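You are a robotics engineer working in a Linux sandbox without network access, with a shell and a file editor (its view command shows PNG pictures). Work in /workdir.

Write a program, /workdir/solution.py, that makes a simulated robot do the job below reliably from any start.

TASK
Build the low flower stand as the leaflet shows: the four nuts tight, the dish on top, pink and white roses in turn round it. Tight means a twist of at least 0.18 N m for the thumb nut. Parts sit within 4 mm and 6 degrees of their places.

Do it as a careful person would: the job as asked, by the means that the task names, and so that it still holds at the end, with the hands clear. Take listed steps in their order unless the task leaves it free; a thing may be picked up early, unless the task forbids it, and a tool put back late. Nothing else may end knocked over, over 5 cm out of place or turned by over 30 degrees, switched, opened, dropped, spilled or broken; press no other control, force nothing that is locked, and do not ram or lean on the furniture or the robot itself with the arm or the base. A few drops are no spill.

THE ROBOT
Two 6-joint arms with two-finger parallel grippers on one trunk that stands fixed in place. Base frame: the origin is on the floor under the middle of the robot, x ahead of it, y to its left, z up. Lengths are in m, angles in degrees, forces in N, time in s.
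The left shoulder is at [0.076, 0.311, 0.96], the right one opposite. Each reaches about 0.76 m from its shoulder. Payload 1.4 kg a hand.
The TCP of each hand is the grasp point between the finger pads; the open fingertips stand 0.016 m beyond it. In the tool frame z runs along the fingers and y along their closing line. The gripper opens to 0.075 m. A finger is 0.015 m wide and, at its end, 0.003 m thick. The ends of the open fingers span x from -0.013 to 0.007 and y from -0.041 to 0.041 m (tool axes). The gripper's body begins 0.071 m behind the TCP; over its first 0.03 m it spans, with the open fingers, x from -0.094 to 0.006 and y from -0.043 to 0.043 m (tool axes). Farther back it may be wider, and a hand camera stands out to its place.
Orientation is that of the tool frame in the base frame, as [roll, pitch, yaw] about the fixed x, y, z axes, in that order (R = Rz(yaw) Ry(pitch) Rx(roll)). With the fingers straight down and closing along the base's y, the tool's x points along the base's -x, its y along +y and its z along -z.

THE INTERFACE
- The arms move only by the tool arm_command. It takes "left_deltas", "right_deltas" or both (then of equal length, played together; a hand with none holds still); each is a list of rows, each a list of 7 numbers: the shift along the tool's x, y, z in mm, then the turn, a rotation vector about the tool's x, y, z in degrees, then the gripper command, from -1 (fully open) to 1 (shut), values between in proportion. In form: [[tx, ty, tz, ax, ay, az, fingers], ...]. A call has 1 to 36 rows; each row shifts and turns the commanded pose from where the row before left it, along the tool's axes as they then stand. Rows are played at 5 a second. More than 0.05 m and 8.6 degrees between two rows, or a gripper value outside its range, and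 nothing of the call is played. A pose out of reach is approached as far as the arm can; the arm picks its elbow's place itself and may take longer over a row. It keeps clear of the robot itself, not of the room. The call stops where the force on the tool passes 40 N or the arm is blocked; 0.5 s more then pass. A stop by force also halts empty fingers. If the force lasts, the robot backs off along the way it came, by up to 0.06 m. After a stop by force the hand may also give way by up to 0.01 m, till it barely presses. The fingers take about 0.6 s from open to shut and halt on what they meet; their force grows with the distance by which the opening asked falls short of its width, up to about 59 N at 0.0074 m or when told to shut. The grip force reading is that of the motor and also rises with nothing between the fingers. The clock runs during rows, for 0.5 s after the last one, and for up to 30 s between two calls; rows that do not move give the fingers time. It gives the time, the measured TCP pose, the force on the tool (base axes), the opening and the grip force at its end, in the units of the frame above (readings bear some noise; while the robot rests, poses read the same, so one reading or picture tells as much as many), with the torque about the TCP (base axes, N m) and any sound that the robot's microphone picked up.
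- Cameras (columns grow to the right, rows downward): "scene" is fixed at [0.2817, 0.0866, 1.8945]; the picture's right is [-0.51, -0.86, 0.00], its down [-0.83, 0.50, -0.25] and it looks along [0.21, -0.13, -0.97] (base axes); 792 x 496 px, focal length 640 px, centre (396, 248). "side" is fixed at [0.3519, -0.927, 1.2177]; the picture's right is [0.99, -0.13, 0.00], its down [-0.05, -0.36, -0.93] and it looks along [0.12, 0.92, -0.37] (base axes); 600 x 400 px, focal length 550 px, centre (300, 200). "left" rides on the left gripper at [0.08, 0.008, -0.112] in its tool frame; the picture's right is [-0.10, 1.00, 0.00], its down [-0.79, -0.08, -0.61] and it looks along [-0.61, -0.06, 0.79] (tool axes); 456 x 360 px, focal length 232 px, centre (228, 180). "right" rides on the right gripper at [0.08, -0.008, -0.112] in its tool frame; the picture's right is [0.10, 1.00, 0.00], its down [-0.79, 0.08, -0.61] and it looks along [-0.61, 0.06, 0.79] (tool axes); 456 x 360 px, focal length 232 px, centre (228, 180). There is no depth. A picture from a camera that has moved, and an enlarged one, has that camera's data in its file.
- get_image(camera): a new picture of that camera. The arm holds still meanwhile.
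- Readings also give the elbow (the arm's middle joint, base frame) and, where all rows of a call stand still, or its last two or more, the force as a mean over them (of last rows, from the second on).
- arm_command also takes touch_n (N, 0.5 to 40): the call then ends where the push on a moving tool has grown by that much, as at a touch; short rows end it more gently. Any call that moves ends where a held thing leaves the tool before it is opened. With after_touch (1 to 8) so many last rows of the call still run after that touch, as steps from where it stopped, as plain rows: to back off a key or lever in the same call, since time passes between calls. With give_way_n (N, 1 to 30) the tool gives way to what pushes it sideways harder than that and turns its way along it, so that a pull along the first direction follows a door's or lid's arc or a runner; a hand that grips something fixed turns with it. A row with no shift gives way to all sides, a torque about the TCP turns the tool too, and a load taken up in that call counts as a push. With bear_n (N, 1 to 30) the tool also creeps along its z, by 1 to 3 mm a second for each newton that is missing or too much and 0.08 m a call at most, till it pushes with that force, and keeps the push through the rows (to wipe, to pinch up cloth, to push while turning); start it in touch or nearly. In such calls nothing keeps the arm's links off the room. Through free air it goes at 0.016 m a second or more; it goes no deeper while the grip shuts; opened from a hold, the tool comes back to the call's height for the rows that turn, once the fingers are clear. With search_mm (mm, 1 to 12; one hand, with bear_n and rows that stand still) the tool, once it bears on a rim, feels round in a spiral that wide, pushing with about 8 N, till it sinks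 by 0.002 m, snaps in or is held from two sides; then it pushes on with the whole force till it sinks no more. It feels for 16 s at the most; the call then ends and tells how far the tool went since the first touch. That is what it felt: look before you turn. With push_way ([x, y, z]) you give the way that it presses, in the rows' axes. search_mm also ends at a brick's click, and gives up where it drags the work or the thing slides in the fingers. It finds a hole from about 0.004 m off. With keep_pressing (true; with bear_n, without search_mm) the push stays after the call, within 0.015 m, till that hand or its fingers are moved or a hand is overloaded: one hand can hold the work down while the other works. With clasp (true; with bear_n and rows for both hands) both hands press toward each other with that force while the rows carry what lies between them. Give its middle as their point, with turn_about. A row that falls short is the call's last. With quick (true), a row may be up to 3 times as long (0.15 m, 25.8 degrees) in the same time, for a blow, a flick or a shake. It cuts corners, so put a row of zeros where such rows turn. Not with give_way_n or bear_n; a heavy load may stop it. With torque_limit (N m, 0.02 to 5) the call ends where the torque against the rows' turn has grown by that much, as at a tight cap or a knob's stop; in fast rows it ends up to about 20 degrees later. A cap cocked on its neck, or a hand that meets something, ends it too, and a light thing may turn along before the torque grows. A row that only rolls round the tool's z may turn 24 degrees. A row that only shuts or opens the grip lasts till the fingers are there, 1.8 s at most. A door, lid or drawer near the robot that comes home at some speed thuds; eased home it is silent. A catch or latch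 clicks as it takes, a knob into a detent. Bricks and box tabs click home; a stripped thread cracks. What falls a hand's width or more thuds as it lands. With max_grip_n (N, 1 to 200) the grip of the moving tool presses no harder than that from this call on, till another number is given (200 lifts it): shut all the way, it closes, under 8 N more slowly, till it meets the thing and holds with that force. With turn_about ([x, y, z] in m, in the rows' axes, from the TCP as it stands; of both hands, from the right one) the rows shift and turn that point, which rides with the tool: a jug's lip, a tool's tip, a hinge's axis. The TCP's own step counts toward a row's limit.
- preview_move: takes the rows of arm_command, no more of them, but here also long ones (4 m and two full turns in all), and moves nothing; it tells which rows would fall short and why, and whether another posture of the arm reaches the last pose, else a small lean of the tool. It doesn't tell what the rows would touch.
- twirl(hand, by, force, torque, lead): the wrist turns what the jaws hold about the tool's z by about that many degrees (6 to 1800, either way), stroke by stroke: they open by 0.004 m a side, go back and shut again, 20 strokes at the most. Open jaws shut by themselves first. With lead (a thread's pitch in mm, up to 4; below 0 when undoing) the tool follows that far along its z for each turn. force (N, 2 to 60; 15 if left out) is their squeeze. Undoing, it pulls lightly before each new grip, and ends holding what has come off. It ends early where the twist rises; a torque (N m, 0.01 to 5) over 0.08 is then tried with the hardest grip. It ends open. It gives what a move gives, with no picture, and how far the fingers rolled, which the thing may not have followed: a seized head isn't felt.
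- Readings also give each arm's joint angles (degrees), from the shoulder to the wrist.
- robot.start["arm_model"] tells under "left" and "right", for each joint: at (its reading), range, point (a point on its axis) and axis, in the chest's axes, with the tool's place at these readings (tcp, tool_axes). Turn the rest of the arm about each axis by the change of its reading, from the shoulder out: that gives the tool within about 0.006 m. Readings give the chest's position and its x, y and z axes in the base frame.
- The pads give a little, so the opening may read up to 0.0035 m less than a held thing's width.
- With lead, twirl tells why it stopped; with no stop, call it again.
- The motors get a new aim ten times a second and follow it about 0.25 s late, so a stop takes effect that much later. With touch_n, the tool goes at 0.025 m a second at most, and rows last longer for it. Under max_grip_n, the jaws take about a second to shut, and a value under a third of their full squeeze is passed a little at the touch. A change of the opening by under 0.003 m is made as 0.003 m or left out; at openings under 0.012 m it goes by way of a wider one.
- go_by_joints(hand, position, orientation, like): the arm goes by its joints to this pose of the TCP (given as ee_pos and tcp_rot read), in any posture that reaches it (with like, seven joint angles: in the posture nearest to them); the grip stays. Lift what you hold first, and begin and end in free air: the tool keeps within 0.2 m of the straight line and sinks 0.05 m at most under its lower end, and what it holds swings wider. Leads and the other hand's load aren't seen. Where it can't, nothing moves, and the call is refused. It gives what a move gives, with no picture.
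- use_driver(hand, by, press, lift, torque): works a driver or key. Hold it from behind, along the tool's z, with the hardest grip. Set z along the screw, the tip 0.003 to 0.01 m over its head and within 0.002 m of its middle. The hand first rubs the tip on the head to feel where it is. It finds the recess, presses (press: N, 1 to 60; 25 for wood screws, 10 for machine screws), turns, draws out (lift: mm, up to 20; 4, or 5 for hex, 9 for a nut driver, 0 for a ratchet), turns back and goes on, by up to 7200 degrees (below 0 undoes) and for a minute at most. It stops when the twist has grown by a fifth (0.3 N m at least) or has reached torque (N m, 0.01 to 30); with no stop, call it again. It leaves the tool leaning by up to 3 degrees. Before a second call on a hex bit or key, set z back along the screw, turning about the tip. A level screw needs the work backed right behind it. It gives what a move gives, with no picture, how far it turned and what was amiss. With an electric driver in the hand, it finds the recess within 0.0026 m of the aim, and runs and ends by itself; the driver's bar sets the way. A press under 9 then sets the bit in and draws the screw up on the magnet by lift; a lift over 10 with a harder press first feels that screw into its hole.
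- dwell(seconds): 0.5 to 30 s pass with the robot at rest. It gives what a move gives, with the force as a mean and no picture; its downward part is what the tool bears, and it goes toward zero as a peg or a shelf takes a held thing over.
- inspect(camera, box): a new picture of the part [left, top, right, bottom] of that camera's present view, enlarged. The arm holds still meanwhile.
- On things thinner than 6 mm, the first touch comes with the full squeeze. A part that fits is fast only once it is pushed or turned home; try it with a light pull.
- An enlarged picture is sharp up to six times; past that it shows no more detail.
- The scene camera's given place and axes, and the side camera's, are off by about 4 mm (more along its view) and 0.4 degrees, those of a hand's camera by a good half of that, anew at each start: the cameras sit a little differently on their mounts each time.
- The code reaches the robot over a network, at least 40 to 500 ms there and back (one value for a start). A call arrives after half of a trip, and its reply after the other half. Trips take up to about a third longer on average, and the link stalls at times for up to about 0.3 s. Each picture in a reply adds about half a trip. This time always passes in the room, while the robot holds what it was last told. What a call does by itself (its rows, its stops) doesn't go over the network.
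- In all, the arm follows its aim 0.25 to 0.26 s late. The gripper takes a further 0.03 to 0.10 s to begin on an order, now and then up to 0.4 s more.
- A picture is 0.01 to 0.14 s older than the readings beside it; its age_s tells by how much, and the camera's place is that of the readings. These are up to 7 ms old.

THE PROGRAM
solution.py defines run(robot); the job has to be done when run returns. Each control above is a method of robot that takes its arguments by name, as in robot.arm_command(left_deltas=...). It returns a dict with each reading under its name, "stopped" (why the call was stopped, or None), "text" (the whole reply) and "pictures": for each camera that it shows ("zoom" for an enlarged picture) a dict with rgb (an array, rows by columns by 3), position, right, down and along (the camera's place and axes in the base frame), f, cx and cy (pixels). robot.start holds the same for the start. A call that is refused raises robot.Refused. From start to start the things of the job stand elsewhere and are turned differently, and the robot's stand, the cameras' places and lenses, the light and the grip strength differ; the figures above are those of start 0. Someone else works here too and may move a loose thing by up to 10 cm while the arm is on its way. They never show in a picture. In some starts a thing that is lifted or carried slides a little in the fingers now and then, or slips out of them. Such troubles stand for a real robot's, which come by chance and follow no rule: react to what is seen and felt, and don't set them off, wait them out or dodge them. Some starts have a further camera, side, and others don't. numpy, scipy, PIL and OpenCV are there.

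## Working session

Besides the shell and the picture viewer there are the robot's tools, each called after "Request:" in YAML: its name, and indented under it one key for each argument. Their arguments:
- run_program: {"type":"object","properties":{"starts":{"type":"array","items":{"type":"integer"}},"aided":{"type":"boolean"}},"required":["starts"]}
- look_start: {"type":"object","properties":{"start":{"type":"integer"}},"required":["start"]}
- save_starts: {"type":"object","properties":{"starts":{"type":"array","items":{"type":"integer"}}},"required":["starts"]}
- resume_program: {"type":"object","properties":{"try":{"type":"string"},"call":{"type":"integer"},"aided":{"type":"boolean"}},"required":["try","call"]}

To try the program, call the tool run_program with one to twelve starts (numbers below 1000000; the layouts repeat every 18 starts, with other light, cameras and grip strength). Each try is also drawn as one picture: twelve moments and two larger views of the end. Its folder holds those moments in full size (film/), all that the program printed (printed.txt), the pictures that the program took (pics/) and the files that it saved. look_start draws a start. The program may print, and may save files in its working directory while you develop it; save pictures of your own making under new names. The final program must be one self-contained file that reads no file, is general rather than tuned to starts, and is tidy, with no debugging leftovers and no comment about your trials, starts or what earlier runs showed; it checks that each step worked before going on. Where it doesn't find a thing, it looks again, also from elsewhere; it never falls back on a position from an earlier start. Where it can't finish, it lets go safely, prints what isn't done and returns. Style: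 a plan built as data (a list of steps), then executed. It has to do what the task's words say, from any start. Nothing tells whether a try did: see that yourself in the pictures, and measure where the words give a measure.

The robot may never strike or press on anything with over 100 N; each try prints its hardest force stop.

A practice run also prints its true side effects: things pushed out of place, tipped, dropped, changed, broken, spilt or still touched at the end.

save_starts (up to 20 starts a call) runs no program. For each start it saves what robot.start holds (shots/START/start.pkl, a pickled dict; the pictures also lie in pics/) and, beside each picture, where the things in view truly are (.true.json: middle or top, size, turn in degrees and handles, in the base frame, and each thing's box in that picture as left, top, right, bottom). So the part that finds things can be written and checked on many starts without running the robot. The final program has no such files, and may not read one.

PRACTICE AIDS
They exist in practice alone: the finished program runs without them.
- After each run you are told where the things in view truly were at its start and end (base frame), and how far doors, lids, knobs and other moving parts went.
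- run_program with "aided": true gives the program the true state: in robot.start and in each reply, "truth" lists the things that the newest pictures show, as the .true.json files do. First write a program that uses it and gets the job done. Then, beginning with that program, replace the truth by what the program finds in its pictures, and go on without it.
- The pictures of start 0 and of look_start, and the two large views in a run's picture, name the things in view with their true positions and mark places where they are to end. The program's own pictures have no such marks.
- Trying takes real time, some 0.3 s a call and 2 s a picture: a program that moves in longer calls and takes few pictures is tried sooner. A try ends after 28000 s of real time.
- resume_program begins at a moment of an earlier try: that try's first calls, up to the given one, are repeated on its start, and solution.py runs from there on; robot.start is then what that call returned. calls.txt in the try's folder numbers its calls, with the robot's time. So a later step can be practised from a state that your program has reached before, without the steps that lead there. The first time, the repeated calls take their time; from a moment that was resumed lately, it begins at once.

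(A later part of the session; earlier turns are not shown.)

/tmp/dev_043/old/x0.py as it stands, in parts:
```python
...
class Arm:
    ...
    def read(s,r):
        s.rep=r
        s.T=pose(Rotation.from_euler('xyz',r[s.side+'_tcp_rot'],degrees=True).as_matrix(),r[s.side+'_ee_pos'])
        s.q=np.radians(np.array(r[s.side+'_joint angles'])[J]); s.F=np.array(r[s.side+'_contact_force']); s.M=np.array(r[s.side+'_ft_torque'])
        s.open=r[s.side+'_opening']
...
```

```bash
cd /workdir; for s in 58 60; do echo == $s; grep -n "DROP rose\|TRUTH\|SEARCH rose\|TROUBLE\|option rose\|!!\|FAILED\|SLOT\|dipped" runs/043_start$s/log.txt | awk -F: 'f||/DROP rose/{f=1;print}' | sed 's/\[0\.[0-9]*, -0\.[0-9]*, 0\.776\],* *//g' | cut -c1-170 | sed -n '17,85p'; done
```

```text
== 58
1042:[751 1705] option rose left -1.0 [0.36 0.03 0.8 ] 180 to [0.52 0.05 0.95] None
1043:[751 1705] option rose left -1.0 [0.36 0.03 0.8 ] 180 to [0.37 0.01 0.74] None
1044:[751 1705] option rose right 0.33 [0.36 0.03 0.8 ] 180 to [0.37 0.01 0.74] (22, 24, -150)
1056:[761 1742] TROUBLE no arm can bring a rose to its place 
1058:[765 1762] TROUBLE no arm can bring a rose to its place 
1060:[769 1782] TROUBLE no arm can bring a rose to its place 
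1071:[787 1834] SLOT 0.09400509
1074:[788 1834] SEARCH rose scene [0.  0.8] (array([ 0.4, -0. ,  0.8]), 180)
1075:[788 1834] option rose right -1.0 [ 0.4 -0.   0.8] 180 to [0.52 0.05 0.95] None
1076:[788 1834] option rose right -1.0 [ 0.4 -0.   0.8] 180 to [0.37 0.01 0.74] None
1077:[788 1834] option rose right 0.32 [ 0.4 -0.   0.8] 180 to [0.37 0.01 0.74] (22, 24, 150)
1098:[813 1904] SLOT 0.09453374
1103:[815 1904] SEARCH rose scene [0.   0.1  0.99] (array([ 0.36, -0.03,  0.74]), 67)
1104:[815 1904] option rose right 0.61 [ 0.36 -0.03  0.74] 67 to [0.52 0.05 0.95] (47, 50, 80)
1160:[850 1993] dipped [  0.37   0.95 -11.38  -0.42   0.33   0.02]
1181:[862 2015] dipped [-0.12  0.96 -4.25  0.35 -0.4   0.04]
1202:[874 2037] dipped [-1.33  1.16 -5.16  0.41 -0.25  0.07]
1240:[893 2071] dipped [-0.77  2.55 -6.68  0.43 -0.14  0.13]
1260:[904 2090] dipped [ 0.    2.79 -3.87  0.93 -0.61  0.07]
1274:[912 2103] dipped [-1.    2.1  -9.24 -0.13  0.15  0.19]
1295:[927 2135] option rose right 1.07 [ 0.48 -0.26  0.75] 0 to [ 0.49 -0.03  0.95] (47, 50, 40)
1310:[940 2167]   !! arm_command None {'heard': 'thud'}
1311:[940 2167] DROP rose 2 8 [0.4664, -0.2804, 0.8957]
1312:[942 2169] TRUTH [[0.593, 0.023, 0.979], [0.498, -0.384, 0.768], [0.517, 0.054, 0.979], ]
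1313:[942 2169] TROUBLE the rose has slipped out of the fingers 
1316:[951 2182] SLOT 0.08632246
1319:[952 2182] SEARCH rose scene [0.   0.82] (array([ 0.51, -0.39,  0.8 ]), 180)
1320:[952 2182] option rose right -1.0 [ 0.51 -0.39  0.8 ] 180 to [ 0.49 -0.03  0.95] None
1321:[952 2182] option rose right -1.0 [ 0.51 -0.39  0.8 ] 180 to [0.37 0.01 0.74] None
1322:[952 2182] option rose right 0.34 [ 0.51 -0.39  0.8 ] 180 to [0.37 0.01 0.74] (22, 24, 170)
1343:[977 2245] SLOT 0.08685602
1346:[978 2245] SEARCH rose scene [0.  0.8] (array([0.39, 0.1 , 0.8 ]), 151)
1347:[978 2245] option rose left -0.24 [0.39 0.09 0.79] 151 to [ 0.49 -0.03  0.95] (47, 50, 128)
1348:[978 2245] option rose left 0.28 [0.39 0.09 0.79] 151 to [0.37 0.01 0.74] (47, 50, 136)
1354:[983 2263] TROUBLE the rose is not where it was 
1357:[992 2279] SLOT 0.08673962
1360:[993 2279] SEARCH rose scene [0.   0.87] (array([0.41, 0.18, 0.8 ]), 152)
1361:[993 2279] option rose left -0.24 [0.41 0.18 0.79] 152 to [ 0.49 -0.03  0.95] (47, 50, 128)
1362:[993 2279] option rose left 0.27 [0.41 0.18 0.79] 152 to [0.37 0.01 0.74] (47, 50, 128)
1368:[998 2296] TROUBLE the rose is not where it was 
1371:[1007 2311] SLOT 0.08581238
1374:[1008 2311] SEARCH rose scene [0.  0.8] (array([0.42, 0.25, 0.79]), 150)
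1375:[1008 2311] option rose left -0.24 [0.42 0.25 0.79] 150 to [ 0.49 -0.03  0.95] (47, 50, 128)
1376:[1008 2311] option rose left 0.23 [0.42 0.25 0.79] 150 to [0.37 0.01 0.74] (47, 50, 120)
1382:[1013 2328] TROUBLE the rose is not where it was 
1385:[1022 2342] SLOT 0.08656946
1388:[1023 2342] SEARCH rose scene [0.   0.99] (array([0.45, 0.33, 0.74]), 56)
1389:[1023 2342] option rose left 1.0 [0.45 0.33 0.74] 56 to [ 0.49 -0.03  0.95] (47, 50, 40)
1399:[1030 2361] TROUBLE the rose is not where it was 
1402:[1039 2374] SLOT 0.08663097
1405:[1040 2374] SEARCH rose scene [0.   0.82] (array([0.46, 0.4 , 0.79]), 146)
1406:[1040 2374] option rose left -0.24 [0.46 0.4  0.79] 146 to [ 0.49 -0.03  0.95] (47, 50, 128)
1407:[1040 2374] option rose left 0.41 [0.46 0.4  0.79] 146 to [0.37 0.01 0.74] (47, 50, 112)
1411:[1044 2388] TROUBLE the rose is not where it was 
1414:[1052 2400] SLOT 0.08805694
1417:[1053 2400] SEARCH rose scene [0.   1.08] (array([0.48, 0.47, 0.74]), 64)
1418:[1053 2400] option rose left 0.44 [0.48 0.48 0.74] 64 to [ 0.49 -0.03  0.95] (47, 50, 40)
1423:[1057 2413] TROUBLE the rose is not where it was 
1426:[1065 2425] SLOT 0.08681283
1429:[1066 2425] SEARCH rose scene [0.   1.06] (array([0.49, 0.53, 0.74]), 67)
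1430:[1066 2425] option rose left 0.13 [0.49 0.53 0.74] 67 to [ 0.49 -0.03  0.95] (47, 50, 48)
1444:[1071 2440]   !! arm_command stopped in row 7 (left hand): the force on the tool passed its limit at 40 N (the readings are from after the stop); the commanded pose 
1457:[1073 2443]   !! arm_command stopped in row 8 (left hand): the force on the tool passed its limit at 40 N (the readings are from after the stop); the commanded pose 
1468:[1074 2444]   !! arm_command stopped in row 3 (left hand): the force on the tool passed its limit at 40 N (the readings are from after the stop); the commanded pose 
1479:[1076 2447]   !! arm_command stopped in row 3 (left hand): the force on the tool passed its limit at 40 N (the readings are from after the stop); the commanded pose 
1484:[1084 2460] TROUBLE the rose is not between the fingers 
1485:[1084 2460] FAILED the pink rose in hole 5
1487:[1086 2462] TRUTH [[0.593, 0.023, 0.979], [0.489, 0.596, 0.767], [0.517, 0.054, 0.979], ]
== 60
923:[702 1402] SEARCH rose scene [0.   0.11 0.82] (array([ 0.63, -0.09,  0.74]), 64)
924:[702 1402] option rose right -1.0 [ 0.63 -0.09  0.74] 64 to [0.59 0.02 0.95] None
925:[702 1402] option rose right -1.0 [ 0.63 -0.09  0.74] 64 to [0.37 0.01 0.74] None
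926:[702 1402] option rose right 0.08 [ 0.63 -0.09  0.74] 64 to [0.37 0.01 0.74] (47, 47, -30)
931:[706 1420] TROUBLE the rose is not where it was 
933:[713 1430] SLOT 0.11553805
938:[715 1430] SEARCH rose scene [0.   0.1  0.82] (array([ 0.63, -0.09,  0.74]), 64)
939:[715 1430] option rose right -1.0 [ 0.63 -0.09  0.74] 64 to [0.59 0.02 0.95] None
940:[715 1430] option rose right -1.0 [ 0.63 -0.09  0.74] 64 to [0.37 0.01 0.74] None
941:[715 1430] option rose right 0.06 [ 0.63 -0.09  0.74] 64 to [0.37 0.01 0.74] (47, 47, -30)
946:[719 1447] TROUBLE the rose is not where it was 
948:[726 1457] SLOT 0.11504877
953:[728 1457] SEARCH rose scene [0.   0.1  0.84] (array([ 0.63, -0.09,  0.74]), 64)
954:[728 1457] option rose right -1.0 [ 0.63 -0.09  0.74] 64 to [0.59 0.02 0.95] None
955:[728 1457] option rose right -1.0 [ 0.63 -0.09  0.74] 64 to [0.37 0.01 0.74] None
956:[728 1457] option rose right 0.08 [ 0.63 -0.09  0.74] 64 to [0.37 0.01 0.74] (47, 47, -30)
961:[732 1475] TROUBLE the rose is not where it was 
963:[739 1485] SLOT 0.11500049
968:[741 1485] SEARCH rose scene [0.   0.09 0.82] (array([ 0.63, -0.09,  0.74]), 64)
969:[741 1485] option rose right -1.0 [ 0.63 -0.09  0.74] 64 to [0.59 0.02 0.95] None
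970:[741 1485] option rose right -1.0 [ 0.63 -0.09  0.74] 64 to [0.37 0.01 0.74] None
971:[741 1485] option rose right 0.1 [ 0.63 -0.09  0.74] 64 to [0.37 0.01 0.74] (47, 47, -30)
976:[745 1503] TROUBLE the rose is not where it was 
978:[752 1513] SLOT 0.115854666
983:[754 1513] SEARCH rose scene [0.   0.08 0.83] (array([ 0.63, -0.09,  0.74]), 64)
984:[754 1513] option rose right -1.0 [ 0.63 -0.09  0.74] 64 to [0.59 0.02 0.95] None
985:[754 1513] option rose right -1.0 [ 0.63 -0.09  0.74] 64 to [0.37 0.01 0.74] None
986:[754 1513] option rose right 0.07 [ 0.63 -0.09  0.74] 64 to [0.37 0.01 0.74] (47, 47, -30)
991:[758 1530] TROUBLE the rose is not where it was 
992:[758 1530] FAILED the pink rose in hole 1
994:[760 1533] TRUTH [[0.607, -0.103, 0.754], ]
997:[763 1541] option rose right 0.9 [ 0.46 -0.21  0.75] 0 to [0.52 0.05 0.95] (47, 50, 55)
1010:[774 1563] DROP rose 5 11 [0.4342, -0.202, 0.9647]
1011:[776 1565] TRUTH [[0.607, -0.103, 0.754], [0.45, -0.206, 0.796], ]
1012:[776 1565] TROUBLE the rose has slipped out of the fingers 
1014:[784 1575] SLOT 0.009697441
1015:[784 1575] option rose right 0.85 [ 0.46 -0.21  0.75] 0 to [0.52 0.05 0.95] (47, 50, 55)
1053:[807 1621] dipped [-0.26  1.17 -7.88  0.02 -0.09 -0.16]
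1116:[835 1665] dipped [ 0.21  0.91 -7.07  0.08 -0.34 -0.05]
1148:[849 1685] dipped [ -0.18   0.44 -10.33  -0.04   0.4   -0.31]
1191:[871 1722] dipped [ 1.02  0.15 -7.71  0.18 -0.32 -0.41]
1224:[888 1749] dipped [ 0.08  0.73 -7.42 -0.21 -0.12 -0.07]
1256:[903 1772] dipped [ 0.87  2.94 -6.17  0.35 -0.29  0.2 ]
1271:[910 1781] TROUBLE the rose does not go onto its place 
1281:[928 1824] SLOT 0.107158214
1294:[934 1824] SEARCH rose scene [0.   0.42 0.38 0.31 0.18 0.13 0.41] (array([ 0.49, -0.03,  1.03]), 150)
1297:[935 1824] SEARCH rose scene [0.   0.82] (array([ 0.4 , -0.02,  0.74]), 68)
1298:[935 1824] option rose right 0.86 [ 0.49 -0.32  0.75] 0 to [0.52 0.05 0.95] (47, 50, 55)
1340:[960 1891] dipped [  0.69   0.88 -10.63   0.04   0.14  -0.15]
1360:[974 1917] option rose right 0.85 [ 0.4  -0.02  0.74] 68 to [ 0.49 -0.02  0.95] (47, 50, 56)
1371:[985 1942] DROP rose 6 12 [0.3737, 0.0156, 0.8053]
1372:[987 1944] TRUTH [[0.607, -0.103, 0.754], [0.389, -0.011, 0.754], [0.52, 0.054, 0.979], ]
1373:[987 1944] TROUBLE the rose has slipped out of the fingers 
1375:[996 1961] SLOT 0.107078195
1378:[997 1961] SEARCH rose scene [0.   0.77] (array([ 0.41, -0.03,  0.74]), 67)
1379:[997 1961] option rose right 0.82 [ 0.41 -0.03  0.74] 67 to [ 0.49 -0.02  0.95] (47, 50, 56)
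1428:[1024 2020] dipped [ 1.88  3.39 -2.    0.73 -0.71  0.18]
1445:[1033 2034] dipped [ 2.06  2.05 -2.02  0.47 -0.68  0.11]
1460:[1040 2041] dipped [ 2.6   1.48 -1.95  0.57 -0.76  0.07]
1476:[1048 2052] dipped [ 0.75  2.24 -4.93  0.1  -0.19  0.16]
```

```bash
cd /workdir; grep -n "" runs/043_start57/log.txt | awk -F: 'f||/DROP dish/{f=1;print}' | grep -v "route\|lock\|stand \|  settle\|peak" | cut -c1-200 | head -90
```

```text
999:[706 1534] DROP dish 5 11 [0.6174, -0.1967, 1.0477]
1000:[708 1536] TRUTH [[0.618, -0.181, 0.792]]
1001:[708 1536] TROUBLE the dish has slipped out of the fingers 
1004:[716 1548]   identify (412, 208) 0.0 [(0.92, 0), (0.47, 18), (0.44, 19), (0.43, 13), (0.41, 39)]
1005:[716 1548] SEARCH dish scene [0.   0.92] (array([ 0.62, -0.17,  0.74]), 0)
1006:[716 1548] option dish right 1.06 [ 0.62 -0.17  0.74] 0 to [0.55 0.01 0.92] (92, 55, 50)
1010:[720 1562] look [('dish', [(211, 175)], array([ 0.12, -0.1 , -0.  ,  0.  ,  0.  , -0.16]))]
1013:[722 1564] look [('dish', [(207, 149)], array([-0.17, -0.01,  0.  ,  0.  ,  0.  , -0.14]))]
1015:[723 1567] settle miss [ 0.54  0.17  1.57  0.06 -0.21 -0.07] [0. 0. 0. 0. 0. 0.]
1016:[724 1568] shut 0.0391 26.0 [ 0.13  0.55  0.82 -0.04 -0.17  0.15]
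1017:[725 1571] lifted 0.0391 28.5
1019:[727 1577] watch 0.02 1.18
1026:[731 1586]   hold dish [0.44 0.51 0.44] [0. 0. 0. 0. 0. 0.]
1027:[731 1586] look [('dish', [(205, 72), (226, 139)], array([-1.86,  0.18, -0.81,  0.34, -0.5 , -1.89]))]
1034:[737 1598]   hold dish [0.56 0.62 0.56] [0. 0. 0. 0. 0. 0.]
1035:[737 1598] look [('dish', [(208, 170), (252, 156)], array([ 1.65, -0.22,  0.45, -0.39,  0.49,  2.12]))]
1036:[737 1598] hover [-0.43 -0.66 -1.21  0.21 -0.34 -2.18] [ 0.01 -0.05  0.15 -0.02 -0.04  0.11]
1044:[741 1606]   hold dish [0.7] [0. 0. 0. 0. 0. 0.]
1045:[741 1606] look [('dish', [(208, 165), (249, 155)], array([ 0.03,  0.01, -0.07,  0.04,  0.03,  0.08]))]
1046:[741 1606] hover [-0.38  1.51 -1.06  0.23 -0.12 -0.05] [ 0.1  -0.13  0.18 -0.29 -0.09  0.2 ]
1054:[745 1613]   hold dish [0.65 0.65 0.65] [0. 0. 0. 0. 0. 0.]
1055:[745 1613] look [('dish', [(206, 165), (254, 141)], array([ 0.  ,  0.03, -0.02, -0.01, -0.  ,  0.08]))]
1056:[745 1613] hover [ 0.47 -0.32  2.37  0.01 -0.16 -0.02] [ 0.09 -0.25 -0.06  0.03 -0.01  0.12]
1057:[746 1620] sunk [11.58  6.36 18.24  1.83 -2.94  0.15]
1061:[749 1622] SWUNG dish [0.37 0.55 0.4 ] [ 5.73  2.68 -2.56  2.05 -4.84  0.89]
1062:[749 1622] look [('dish', [(201, 164), (269, 166)], array([-0.23,  0.06,  0.22,  0.08,  0.05,  0.09]))]
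1063:[749 1622] sits dish [-1.5  -0.64  2.36  0.8  -2.11  1.62]
1068:[752 1626]   hold dish [0.62 0.65 0.5 ] [0. 0. 0. 0. 0. 0.]
1069:[752 1626] look [('dish', [(203, 161), (238, 156)], array([ 0.04,  0.03,  0.05,  0.08, -0.01,  0.07]))]
1077:[758 1638]   hold dish [0.67 0.67 0.67] [0. 0. 0. 0. 0. 0.]
1078:[758 1638] look [('dish', [(199, 164), (251, 149)], array([ 0.  ,  0.  , -0.04, -0.05, -0.01, -0.  ]))]
1079:[758 1638] hover [-0.11  0.28 -1.24 -0.05  0.25 -0.01] [ 0.12  0.06 -0.04  0.04 -0.02  0.12]
1080:[759 1645] sunk [10.94  7.03 18.66  1.76 -2.93  0.24]
1085:[762 1647]   hold dish [0.69] [0. 0. 0. 0. 0. 0.]
1086:[762 1647] look [('dish', [(196, 161), (269, 171)], array([ 1.82,  0.34,  0.09,  0.21, -1.19,  1.25]))]
1087:[762 1647] sits dish [-1.97 -0.71  4.07 -1.12  0.51  1.19]
1092:[765 1652]   hold dish [0.65 0.65 0.65] [0. 0. 0. 0. 0. 0.]
1093:[765 1652] look [('dish', [(196, 165), (250, 164)], array([ 0.15,  0.07,  0.02,  0.09, -0.07,  0.04]))]
1099:[768 1655]   hold dish [0.65 0.64 0.66] [0. 0. 0. 0. 0. 0.]
1100:[768 1655] look [('dish', [(192, 167), (253, 168)], array([ 0.11,  0.06, -0.07,  0.02, -0.03,  0.04]))]
1101:[768 1655] hover [-0.75 -0.5   0.04 -0.09 -0.07  0.06] [ 0.12  0.06 -0.04  0.04 -0.02  0.12]
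1102:[769 1662] sunk [11.47  8.91 16.66  2.02 -3.24 -0.14]
1107:[772 1663]   hold dish [0.62 0.6  0.62] [0. 0. 0. 0. 0. 0.]
1108:[772 1663] look [('dish', [(188, 159), (268, 173)], array([ 2.48,  0.21,  0.18,  0.24, -1.62,  1.47]))]
1109:[772 1663] sits dish [-1.83 -1.21  1.   -1.09  0.12  1.25]
1115:[776 1670] look [('dish', [(208, 183), (271, 174)], array([-0.65,  0.11,  0.2 ,  0.07,  0.08,  1.37]))]
1116:[776 1670] left dish 357 479
1117:[776 1670] sits dish [-0.65  0.11  0.2   0.07  0.08  1.37]
1118:[776 1670] DONE the dish 169
1119:[776 1670] CHECKPOINT the pink rose in hole 1
1122:[781 1689] option rose left 0.76 [ 0.52 -0.21  0.75] 0 to [0.6  0.03 0.95] (47, 50, 65)
1126:[786 1710] look [('rose rack', [(126, 74)], array([ 0.52,  0.58,  0.  , -0.  , -0.  ,  0.12])), ('rose', [(12, 9)], array([0.14, 0.2 , 0.  , 0.01, 0.  , 0.  ]))]
1130:[788 1713] look [('rose rack', [(98, 34)], array([ 0.23, -0.19,  0.  ,  0.  ,  0.  , -0.19])), ('rose', [(29, 19)], array([ 0.15,  0.16, -0.  , -0.09, -0.01, -0.  ]))]
1133:[790 1719] settle miss [ 1.27 -0.44  2.21 -0.05 -0.2   0.11] [ 0.02  0.01 -0.22  0.11  0.07  0.04]
1134:[791 1720] shut 0.0369 15.7 [ 2.36  0.36  2.6  -0.04 -0.2   0.21]
1135:[792 1723] lifted 0.0369 14.9
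1137:[794 1730]   !! arm_command None {'heard': 'thud'}
1138:[794 1730] DROP rose 12 18 [0.5507, -0.103, 1.0446]
1139:[796 1732] TRUTH [[0.545, -0.125, 0.768], [0.45, -0.2, 0.776], [0.49, -0.275, 0.776], [0.432, -0.257, 0.776], [0.472, -0.332, 0.776], [0.415, -0.315, 0.776], [0.454, -0.39, 0.776], [0.397, -0.372
1140:[796 1732] TROUBLE the rose has slipped out of the fingers 
1142:[805 1747] SLOT 0.076911904
1144:[806 1747]   identify (405, 233) 0.0 [(np.float32(0.92), 180), (np.float32(0.65), 67), (np.float32(0.56), 149), (np.float32(0.43), 156), (np.float32(0.43), 96)]
1145:[806 1747] SEARCH rose scene [0.   0.92] (array([ 0.55, -0.12,  0.8 ]), 180)
1146:[806 1747] option rose right -1.0 [ 0.55 -0.12  0.8 ] 180 to [0.6  0.03 0.95] None
1147:[806 1747] option rose right -1.0 [ 0.55 -0.12  0.8 ] 180 to [ 0.37 -0.1   0.74] None
1148:[806 1747] option rose right 0.3 [ 0.55 -0.12  0.8 ] 180 to [ 0.37 -0.1   0.74] (22, 24, 150)
1152:[810 1766] look [('rose', [(31, 28)], array([-0.09,  1.09, -0.5 ,  0.15,  0.23,  0.  ]))]
1155:[812 1769] look [('rose', [(30, 24)], array([ 0.11,  0.14, -2.39, -0.85,  0.06,  0.01]))]
1158:[814 1774] settle miss [ 0.55  0.32  2.33  0.07 -0.3   0.16] [ 0.01 -0.14  0.01  0.02  0.02 -0.08]
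1159:[815 1776] shut 0.0053 34.2 [ 0.21 -0.82  0.77 -0.42 -0.18  0.11]
1160:[816 1779] lifted 0.0057 18.9
1161:[816 1779] RELAY rose [ 0.35 -0.13  0.77] 102
1165:[820 1793] SWUNG rose [0.36 0.66] [ -0.53  -1.18  -1.87 -10.12   8.31   1.67]
1166:[820 1793] look [('rose', [(39, 29)], array([ 0.01, -0.01,  0.  ,  0.  ,  0.01,  0.02]))]
1167:[821 1798] sunk [-2.67  0.73 -0.52 -0.27  0.27  0.11]
1169:[829 1811] SLOT 0.07769362
1171:[830 1811]   identify (438, 306) 0.0 [(np.float32(0.94), 65), (np.float32(0.66), 95), (np.float32(0.54), 121), (np.float32(0.53), 153), (np.float32(0.34), 121)]
1172:[830 1811] SEARCH rose scene [0.   0.94] (array([ 0.35, -0.12,  0.74]), 65)
1173:[830 1811] option rose left 0.67 [ 0.35 -0.12  0.74] 65 to [0.6  0.03 0.95] (47, 50, 72)
1177:[835 1829] look [('rose', [(52, 29)], array([-4.62, -3.03, -1.43, -0.78,  1.17, -2.17]))]
1181:[837 1832] look [('rose', [(54, 29)], array([-0.66, -1.08,  0.19, -0.55,  0.67, -0.96]))]
1186:[841 1845] settle miss [ 1.24 -0.06  0.1   0.07  0.09 -0.03] [ 0.03 -0.09 -0.36  0.11 -0.09  0.01]
1187:[843 1847] shut 0.0369 15.2 [ 1.15  0.06 -0.1   0.07  0.09 -0.03]
1188:[844 1850] lifted 0.0369 15.2
1190:[847 1866] watch -0.34 1.98
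1198:[851 1874] SWUNG rose [0.38 0.8  0.8 ] [-3.58  9.36  4.93 19.08  5.58  0.18]
1199:[851 1874] look [('rose', [(94, 82), (57, 42)], array([ 0.04, -0.12, -0.01, -0.04, -0.04, -0.01]))]
1204:[853 1874] look [('dish', [(165, 129), (232, 196)], array([ 0.07, -0.18, -0.  ,  0.  ,  0.  ,  0.  ]))]
1205:[853 1874] dish [0.55 0.01 0.92] 1.3736707491231899
1212:[858 1888]   hold rose [0.73] [0. 0. 0. 0. 0. 0.]
```

```bash
cd /workdir; sed -n '1212,$p' runs/043_start57/log.txt | grep "\] dish\|TROUBLE\|DROP\|!!\|DONE\|FAILED\|look \[('dish'\|dipped\|sunk\|sits\|RELAY\|option" | cut -c1-170 | head -90; ls runs/043_start57/*.png runs/043_start57/film | head -30
```

```text
[859 1892] dipped [ 2.04  0.14 -2.4   0.12 -0.79 -0.09]
[880 1928] dipped [ 0.13 -1.48 -6.36 -0.01 -0.18 -0.18]
[881 1932] sunk [-0.15 -0.1   0.1   0.37  0.05 -0.39]
[896 1954] dipped [ 0.69  0.94 -4.47 -0.02 -0.34 -0.06]
[897 1958] sunk [-1.12 -0.91  0.35 -0.16  0.42  0.22]
[909 1977] dipped [-0.22  0.29 -1.33  0.12 -0.74 -0.05]
[918 1991] dipped [ 1.91  1.7  -1.13 -0.07 -1.16  0.15]
[930 2010] dipped [ 0.97 -0.3  -2.78 -0.03 -0.84 -0.25]
[933 2011] TROUBLE the rose does not go onto its place 
[947 2034] look [('dish', [(21, 18), (230, 192)], array([ 0.11, -0.16,  0.  ,  0.  ,  0.  , -0.14]))]
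[947 2034] dish [0.55 0.01 0.92] 1.2385797795596398
[953 2048] dipped [ 0.89  0.65 -5.5   0.01 -0.44 -0.08]
[954 2052] sunk [-1.62 -0.8   0.76 -0.17  0.31 -0.1 ]
[965 2068] dipped [-0.39  1.52 -6.75  0.28 -0.12 -0.22]
[966 2072] sunk [-0.9   0.85 -0.05  0.11  0.03 -0.31]
[976 2085] dipped [  1.14   1.08 -10.43   0.22   0.12  -0.11]
[977 2089] sunk [ 1.06  1.47  0.3  -0.15 -0.21 -0.21]
[987 2102] dipped [-0.55  0.38 -6.94  0.21 -0.   -0.02]
[988 2106] sunk [-0.69  0.33  0.45  0.01  0.13  0.08]
[1005 2134] dipped [-0.03  1.77 -3.92  0.06 -0.41 -0.15]
[1019 2159] dipped [ 0.69  1.86 -2.95  0.04 -0.54  0.14]
[1022 2160] TROUBLE the rose does not go onto its place 
[1028 2172] RELAY rose [ 0.35 -0.08  0.75] 66
[1032 2187] sunk [-1.2   3.41 -2.22  0.66  0.5  -0.1 ]
[1042 2204] option rose left 0.53 [ 0.35 -0.07  0.74] 66 to [0.6  0.03 0.95] (47, 50, 88)
[1062 2255] look [('dish', [(41, 21), (236, 192)], array([ 0.14, -0.16,  0.  ,  0.  ,  0.  ,  0.49]))]
[1062 2255] dish [0.55 0.01 0.92] 1.7311382694976278
[1070 2272] dipped [-0.03  0.49 -6.96 -0.1  -0.14 -0.21]
[1071 2276] sunk [-0.43  1.79 -1.05  0.36  0.25 -0.1 ]
[1082 2292] dipped [  0.1   -0.04 -10.73   0.02  -0.16  -0.3 ]
[1083 2296] sunk [-0.23  0.16 -0.39 -0.01 -0.12 -0.1 ]
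[1095 2314] dipped [ 0.61  1.58 -8.03 -0.04 -0.13  0.01]
[1096 2318] sunk [-1.88  0.66 -0.46 -0.05  0.67  0.13]
[1107 2335] dipped [-0.18  0.34 -4.94 -0.02 -0.61 -0.1 ]
[1108 2339] sunk [-1.81 -0.14  0.87  0.07  0.3   0.12]
[1118 2353] dipped [ 1.31  0.37 -1.6  -0.06 -1.06 -0.24]
[1137 2383] dipped [ 0.44  0.25 -0.17 -0.23 -0.85  0.08]
[1140 2385] TROUBLE the rose does not go onto its place 
[1154 2407] look [('dish', [(46, 38), (231, 201)], array([0.01, 0.07, 0.  , 0.  , 0.  , 0.57]))]
[1154 2407] dish [0.55 0.01 0.92] 2.3021828633747856
[1159 2419] dipped [ 0.47  0.07 -7.78  0.18 -0.03  0.09]
[1160 2423] sunk [-0.8   1.16 -0.36  0.05  0.09 -0.12]
[1173 2440] dipped [ 0.55  1.61 -5.57  0.17 -0.13  0.16]
[1174 2445] sunk [-1.44 -1.61  0.9  -0.14  0.03  0.15]
[1187 2466] dipped [ 2.69  0.42 -1.77  0.04 -1.04  0.04]
[1197 2479] dipped [ 0.94  0.28 -3.37 -0.16 -0.9  -0.19]
[1204 2488] dipped [ 2.38  1.22 -2.33 -0.22 -0.91 -0.08]
[1213 2502] dipped [ 0.12  1.31 -4.69  0.02 -0.36  0.12]
[1214 2506] sunk [-1.34 -0.22  0.87  0.09 -0.17  0.23]
[1220 2513] TROUBLE the rose does not go onto its place 
[1234 2535] look [('dish', [(19, 18), (230, 196)], array([ 0.13,  0.07, -0.  ,  0.  ,  0.  ,  0.47]))]
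[1234 2535] dish [0.55 0.01 0.92] 2.772418189446641
[1239 2547] dipped [ 1.05  1.32 -6.7   0.05 -0.05  0.07]
[1240 2551] sunk [ 0.55 -0.32  0.48 -0.01 -0.01 -0.03]
[1251 2566] dipped [ 1.41  0.81 -4.43  0.09 -0.59 -0.2 ]
[1252 2571] sunk [-1.   -0.82  0.72 -0.03  0.41 -0.09]
[1263 2586] dipped [ 1.3   1.29 -5.2  -0.   -0.49 -0.2 ]
[1264 2590] sunk [-0.82 -1.12  0.94 -0.09 -0.28 -0.  ]
[1274 2604] dipped [ 1.69 -0.55 -1.64 -0.03 -0.87 -0.21]
[1282 2615] dipped [ 3.36  0.45 -1.96 -0.06 -1.08 -0.01]
[1292 2632] dipped [ 1.48  1.67 -3.67 -0.05 -0.47  0.18]
[1295 2634] TROUBLE the rose does not go onto its place 
[1301 2645] RELAY rose [ 0.38 -0.07  0.75] 66
[1306 2664] sunk [-0.84  0.    0.92 -0.25 -0.06 -0.09]
[1316 2683] option rose left 0.48 [ 0.38 -0.08  0.74] 66 to [0.6  0.03 0.95] (47, 50, 88)
[1337 2744] look [('dish', [(43, 25), (229, 197)], array([ 0.15,  0.26,  0.  , -0.  ,  0.  , -0.33]))]
[1337 2744] dish [0.55 0.01 0.92] 2.4472958820331745
[1344 2767] dipped [-0.17 -0.02 -4.89 -0.06 -0.44  0.06]
[1345 2771] sunk [-2.08 -1.6   2.97 -0.06  1.18 -0.53]
[1348 2773] sits rose [-1.04 -0.26  2.37 -0.13  1.52  1.15]
[1361 2799] dipped [ 0.98  2.19 -5.87  0.04 -0.38 -0.02]
[1362 2803] sunk [-1.18 -0.17  1.87 -0.39  0.04  0.02]
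[1370 2809] TROUBLE the rose is not seen in the fingers 
[1378 2826] RELAY rose [ 0.35 -0.09  0.75] 66
[1383 2846] sunk [ 1.21  1.58 -0.26  0.11  0.1  -0.16]
[1394 2863] option rose left 0.63 [ 0.35 -0.08  0.74] 59 to [0.6  0.03 0.95] (47, 50, 88)
[1413 2925] TROUBLE the stand is not where it was 
[1413 2925] FAILED the pink rose in hole 1
[1422 2940] RELAY rose [ 0.36 -0.08  0.75] 66
[1427 2958] sunk [-1.34  0.08 -1.08  0.1   0.2   0.25]
runs/043_start57/film.png

runs/043_start57/film:
00_0s.png
01_274s.png
02_792s.png
03_1271s.png
04_1426s.png
05_1732s.png
06_2011s.png
07_2204s.png
08_2524s.png
09_2826s.png
10_2929s.png
11_2982s.png
```

```bash
cd /workdir; for s in 57 60; do grep -A7 "\] sunk" runs/043_start$s/log.txt | grep "look \[('rose'\|sits rose\|sunk" | tail -32 | cut -c1-150; done; echo; echo normal; python - <<'EOF'
import glob,re
for run in ('042','040','039','038'):
  for f in sorted(glob.glob('/workdir/runs/%s_start*/log.txt'%run)):
    L=open(f).read().split('\n');out=[]
    for i,l in enumerate(L):
        if '] sunk' in l:
            n=next((x for x in L[i:i+9] if "look [(" in x),'')
            if "('rose'," in n:
                p=re.findall(r'\((\d+), (\d+)\)',n);s=sum(int(a) for a,b in p);g=sum(int(b) for a,b in p)
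                out.append('%d/%d%s'%(g,s,'' if g>max(12,.45*s) else '!'))
    print(f.split('/')[-2],' '.join(out))
EOF
```

```text
[980 2091] look [('rose', [(7, 5)], array([-0.04, -0.84, -0.08,  0.31, -0.02,  0.  ]))]
[988 2106] sunk [-0.69  0.33  0.45  0.01  0.13  0.08]
[991 2107] look [('rose', [(11, 5), (4, 4)], array([ 0.72, -0.05,  0.91,  0.01,  0.21,  0.  ]))]
[1032 2187] sunk [-1.2   3.41 -2.22  0.66  0.5  -0.1 ]
[1071 2276] sunk [-0.43  1.79 -1.05  0.36  0.25 -0.1 ]
[1074 2278] look [('rose', [(2, 1), (4, 4)], array([ 0.79, -0.09, -0.23, -0.01,  0.45,  0.  ]))]
[1083 2296] sunk [-0.23  0.16 -0.39 -0.01 -0.12 -0.1 ]
[1086 2298] look [('rose', [(5, 1), (4, 4)], array([ 0.73,  0.23, -0.2 , -0.09,  0.41, -0.  ]))]
[1096 2318] sunk [-1.88  0.66 -0.46 -0.05  0.67  0.13]
[1099 2320] look [('rose', [(8, 1), (4, 4)], array([ 0.56, -0.21, -0.17,  0.06,  0.32, -0.  ]))]
[1108 2339] sunk [-1.81 -0.14  0.87  0.07  0.3   0.12]
[1111 2341] look [('rose', [(8, 1), (4, 4)], array([ 0.5 ,  0.33, -0.15, -0.14,  0.28,  0.  ]))]
[1160 2423] sunk [-0.8   1.16 -0.36  0.05  0.09 -0.12]
[1163 2425] look [('rose', [(2, 1), (3, 3)], array([-0.12,  0.25,  0.03, -0.1 , -0.07, -0.  ]))]
[1174 2445] sunk [-1.44 -1.61  0.9  -0.14  0.03  0.15]
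[1177 2446] look [('rose', [(0, 0), (1, 1)], array([ 0.01,  0.37, -0.  , -0.12,  0.  ,  0.  ]))]
[1214 2506] sunk [-1.34 -0.22  0.87  0.09 -0.17  0.23]
[1217 2508] look [('rose', [(1, 0), (1, 1)], array([ 0.  ,  0.12,  0.  , -0.04,  0.  , -0.  ]))]
[1240 2551] sunk [ 0.55 -0.32  0.48 -0.01 -0.01 -0.03]
[1243 2553] look [('rose', [(0, 0), (2, 1)], array([ 0.01,  0.61, -0.  , -0.18,  0.  , -0.  ]))]
[1252 2571] sunk [-1.   -0.82  0.72 -0.03  0.41 -0.09]
[1255 2573] look [('rose', [(0, 0), (0, 0)], array([0., 0., 0., 0., 0., 0.]))]
[1264 2590] sunk [-0.82 -1.12  0.94 -0.09 -0.28 -0.  ]
[1267 2592] look [('rose', [(0, 0), (2, 1)], array([ 0.01,  0.6 , -0.  , -0.18,  0.  , -0.  ]))]
[1306 2664] sunk [-0.84  0.    0.92 -0.25 -0.06 -0.09]
[1345 2771] sunk [-2.08 -1.6   2.97 -0.06  1.18 -0.53]
[1348 2773] look [('rose', [(0, 0), (16, 13)], array([-0.49,  0.55, -1.86,  0.12, -0.44, -0.  ]))]
[1348 2773] sits rose [-1.04 -0.26  2.37 -0.13  1.52  1.15]
[1362 2803] sunk [-1.18 -0.17  1.87 -0.39  0.04  0.02]
[1365 2805] look [('rose', [(0, 0), (18, 12)], array([-0.53, -0.75, -2.02,  0.3 , -0.52,  0.  ]))]
[1383 2846] sunk [ 1.21  1.58 -0.26  0.11  0.1  -0.16]
[1427 2958] sunk [-1.34  0.08 -1.08  0.1   0.2   0.25]
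[162 338] sunk [-1.08  0.67 -1.19  0.4   0.64 -0.15]
[207 430] sunk [-1.74 -1.01 -1.93 -0.14  0.59 -0.38]
[271 554] sunk [-1.11  2.14 -1.7   0.24  0.62 -0.11]
[385 763] sunk [-0.14 -0.97  0.29 -0.08  0.02 -0.09]
[448 895] sunk [ 0.57  1.15 -1.37  0.33  0.24 -0.13]
[526 1038] sunk [-0.2  -0.48 -0.01 -0.2   0.09  0.09]
[585 1156] sunk [ 0.32 -0.36  0.76 -0.33 -0.27  0.01]
[639 1270] sunk [-1.71  0.09 -1.05 -0.18  0.42  0.01]
[808 1625] sunk [ 3.06  1.94 10.79  0.65 -1.42 -0.16]
[811 1626] look [('rose', [(56, 35), (3, 0)], array([ 0.67,  0.06, -1.39, -0.17,  0.01, -0.  ]))]
[836 1669] sunk [ 2.65  1.94  9.86  0.76 -1.26 -0.34]
[839 1671] look [('rose', [(56, 35), (4, 3)], array([ 0.33, -0.07, -0.11, -0.37,  0.35, -0.  ]))]
[839 1671] sits rose [ 1.36  0.08 10.92 -0.02 -0.14 -0.4 ]
[850 1689] sunk [ 3.9   2.39 10.68  0.59 -1.45 -0.26]
[853 1690] look [('rose', [(58, 38), (4, 2)], array([ 0.5 ,  0.36,  0.42,  0.73, -0.61,  0.  ]))]
[853 1690] sits rose [ 2.22  0.63 11.81  0.88 -1.02 -0.59]
[872 1726] sunk [ 3.22  1.37 10.03  0.67 -1.4  -0.62]
[875 1728] look [('rose', [(57, 34), (4, 2)], array([ 0.37, -0.02, -0.1 , -0.22,  0.37,  0.  ]))]
[875 1728] sits rose [-0.08  0.23 10.68  0.1  -0.09 -0.26]
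[889 1754] sunk [ 1.52  0.54  9.48  0.4  -0.78 -0.42]
[892 1755] look [('rose', [(60, 36), (4, 1)], array([ 0.08, -0.13, -0.06, -0.3 ,  0.16,  0.  ]))]
[892 1755] sits rose [-0.82  0.71 10.87  0.12 -0.11 -0.18]
[904 1776] sunk [ 3.29  2.37 10.13  0.77 -1.25 -0.3 ]
[907 1777] look [('rose', [(56, 35), (4, 2)], array([ 0.35, -0.1 , -0.1 , -0.53,  0.39,  0.  ]))]
[907 1777] sits rose [ 0.69 -0.09 10.89 -0.03  0.2  -0.22]
[919 1807] sunk [-1.69  1.59  2.21  0.27  0.29  0.05]
[961 1894] sunk [-0.22  0.67  0.38  0.16  0.2  -0.39]
[964 1896] look [('rose', [(31, 25), (26, 22)], array([ 0.68,  0.15, -0.02, -0.01, -0.02, -0.  ]))]
[964 1896] sits rose [ 1.22  0.68  0.53  0.19 -0.22 -0.25]
[1049 2056] sunk [ 0.28 -0.27  0.02 -0.02  0.01  0.23]
[1052 2057] look [('rose', [(51, 42), (27, 17)], array([ 0.07, -0.19,  0.01, -0.08,  0.14,  0.  ]))]
[1052 2057] sits rose [-0.68 -0.71  0.29 -0.04  0.21  0.06]

normal
042_start77 39/57 61/72 59/71 50/57 34/47 28/35 20/28 20/24 41/52 37/48 40/57
042_start78 36/53 47/56 40/52 39/45 27/31 25/33 21/26 15/21 24/31
042_start79 29/57 46/59 38/50 28/37 23/33 23/27
042_start80 31/36 49/66 51/68 48/64 40/53 28/44 21/31 24/31 23/37 16/23
042_start81 42/63 44/62 31/34 38/46 23/34 23/26 34/38 42/53
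042_start82 43/67 40/61 48/63 41/57 35/46 22/29 17/23 33/39 45/55
042_start83 48/65 44/58 32/39 35/46 28/30 22/34 33/44 32/37 49/59
042_start84 40/62 43/59 30/35 33/44 22/33 22/24 30/38 21/31
042_start85 38/61 50/59 42/51 31/43 18/32 17/19 26/39 20/26
042_start86 41/54 37/61 22/32 32/38 37/40 15/22 23/34 32/41 19/30
042_start87 44/60 49/59 45/50 36/45 28/33 21/22 25/36 44/53
042_start88 51/68 57/75 40/44 40/50 27/35 25/33 35/45 49/56
040_start65 
040_start66 
040_start67 
040_start68 
040_start69 
040_start70 
040_start71 
040_start72 
040_start73 
040_start74 
040_start75 
040_start76 
039_start65 53/66 46/59 29/35 31/38 26/33 18/20 27/35 18/26
039_start66 42/63 45/54 44/52 39/48 25/32 20/22 30/37 30/39
039_start67 38/63 44/52 37/39 34/40 17/29 22/27 24/36 15/24
039_start68 43/69 19/25 35/37 36/41 23/38 11/24! 14/23 27/36 42/55 20/31
039_start69 40/65 45/56 34/42 30/37 18/21 28/32 33/39 27/38
039_start70 
039_start71 29/63 47/54 35/51 26/34 23/32 21/23 25/36 21/29
039_start72 37/60 43/57 39/55 35/42 23/33 20/22 30/35 46/55
039_start73 36/48 45/58 43/51 29/44 24/32 28/29 13/19 15/22 15/24
039_start74 39/62 47/58 44/56 28/42 28/33 25/31 20/24 31/38 46/57
039_start75 37/63 46/58 37/43 34/45 22/31 21/24 25/32 21/26
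039_start76 42/59 46/61 46/53 36/48 25/33 19/25 30/35 20/28
038_start60 
```

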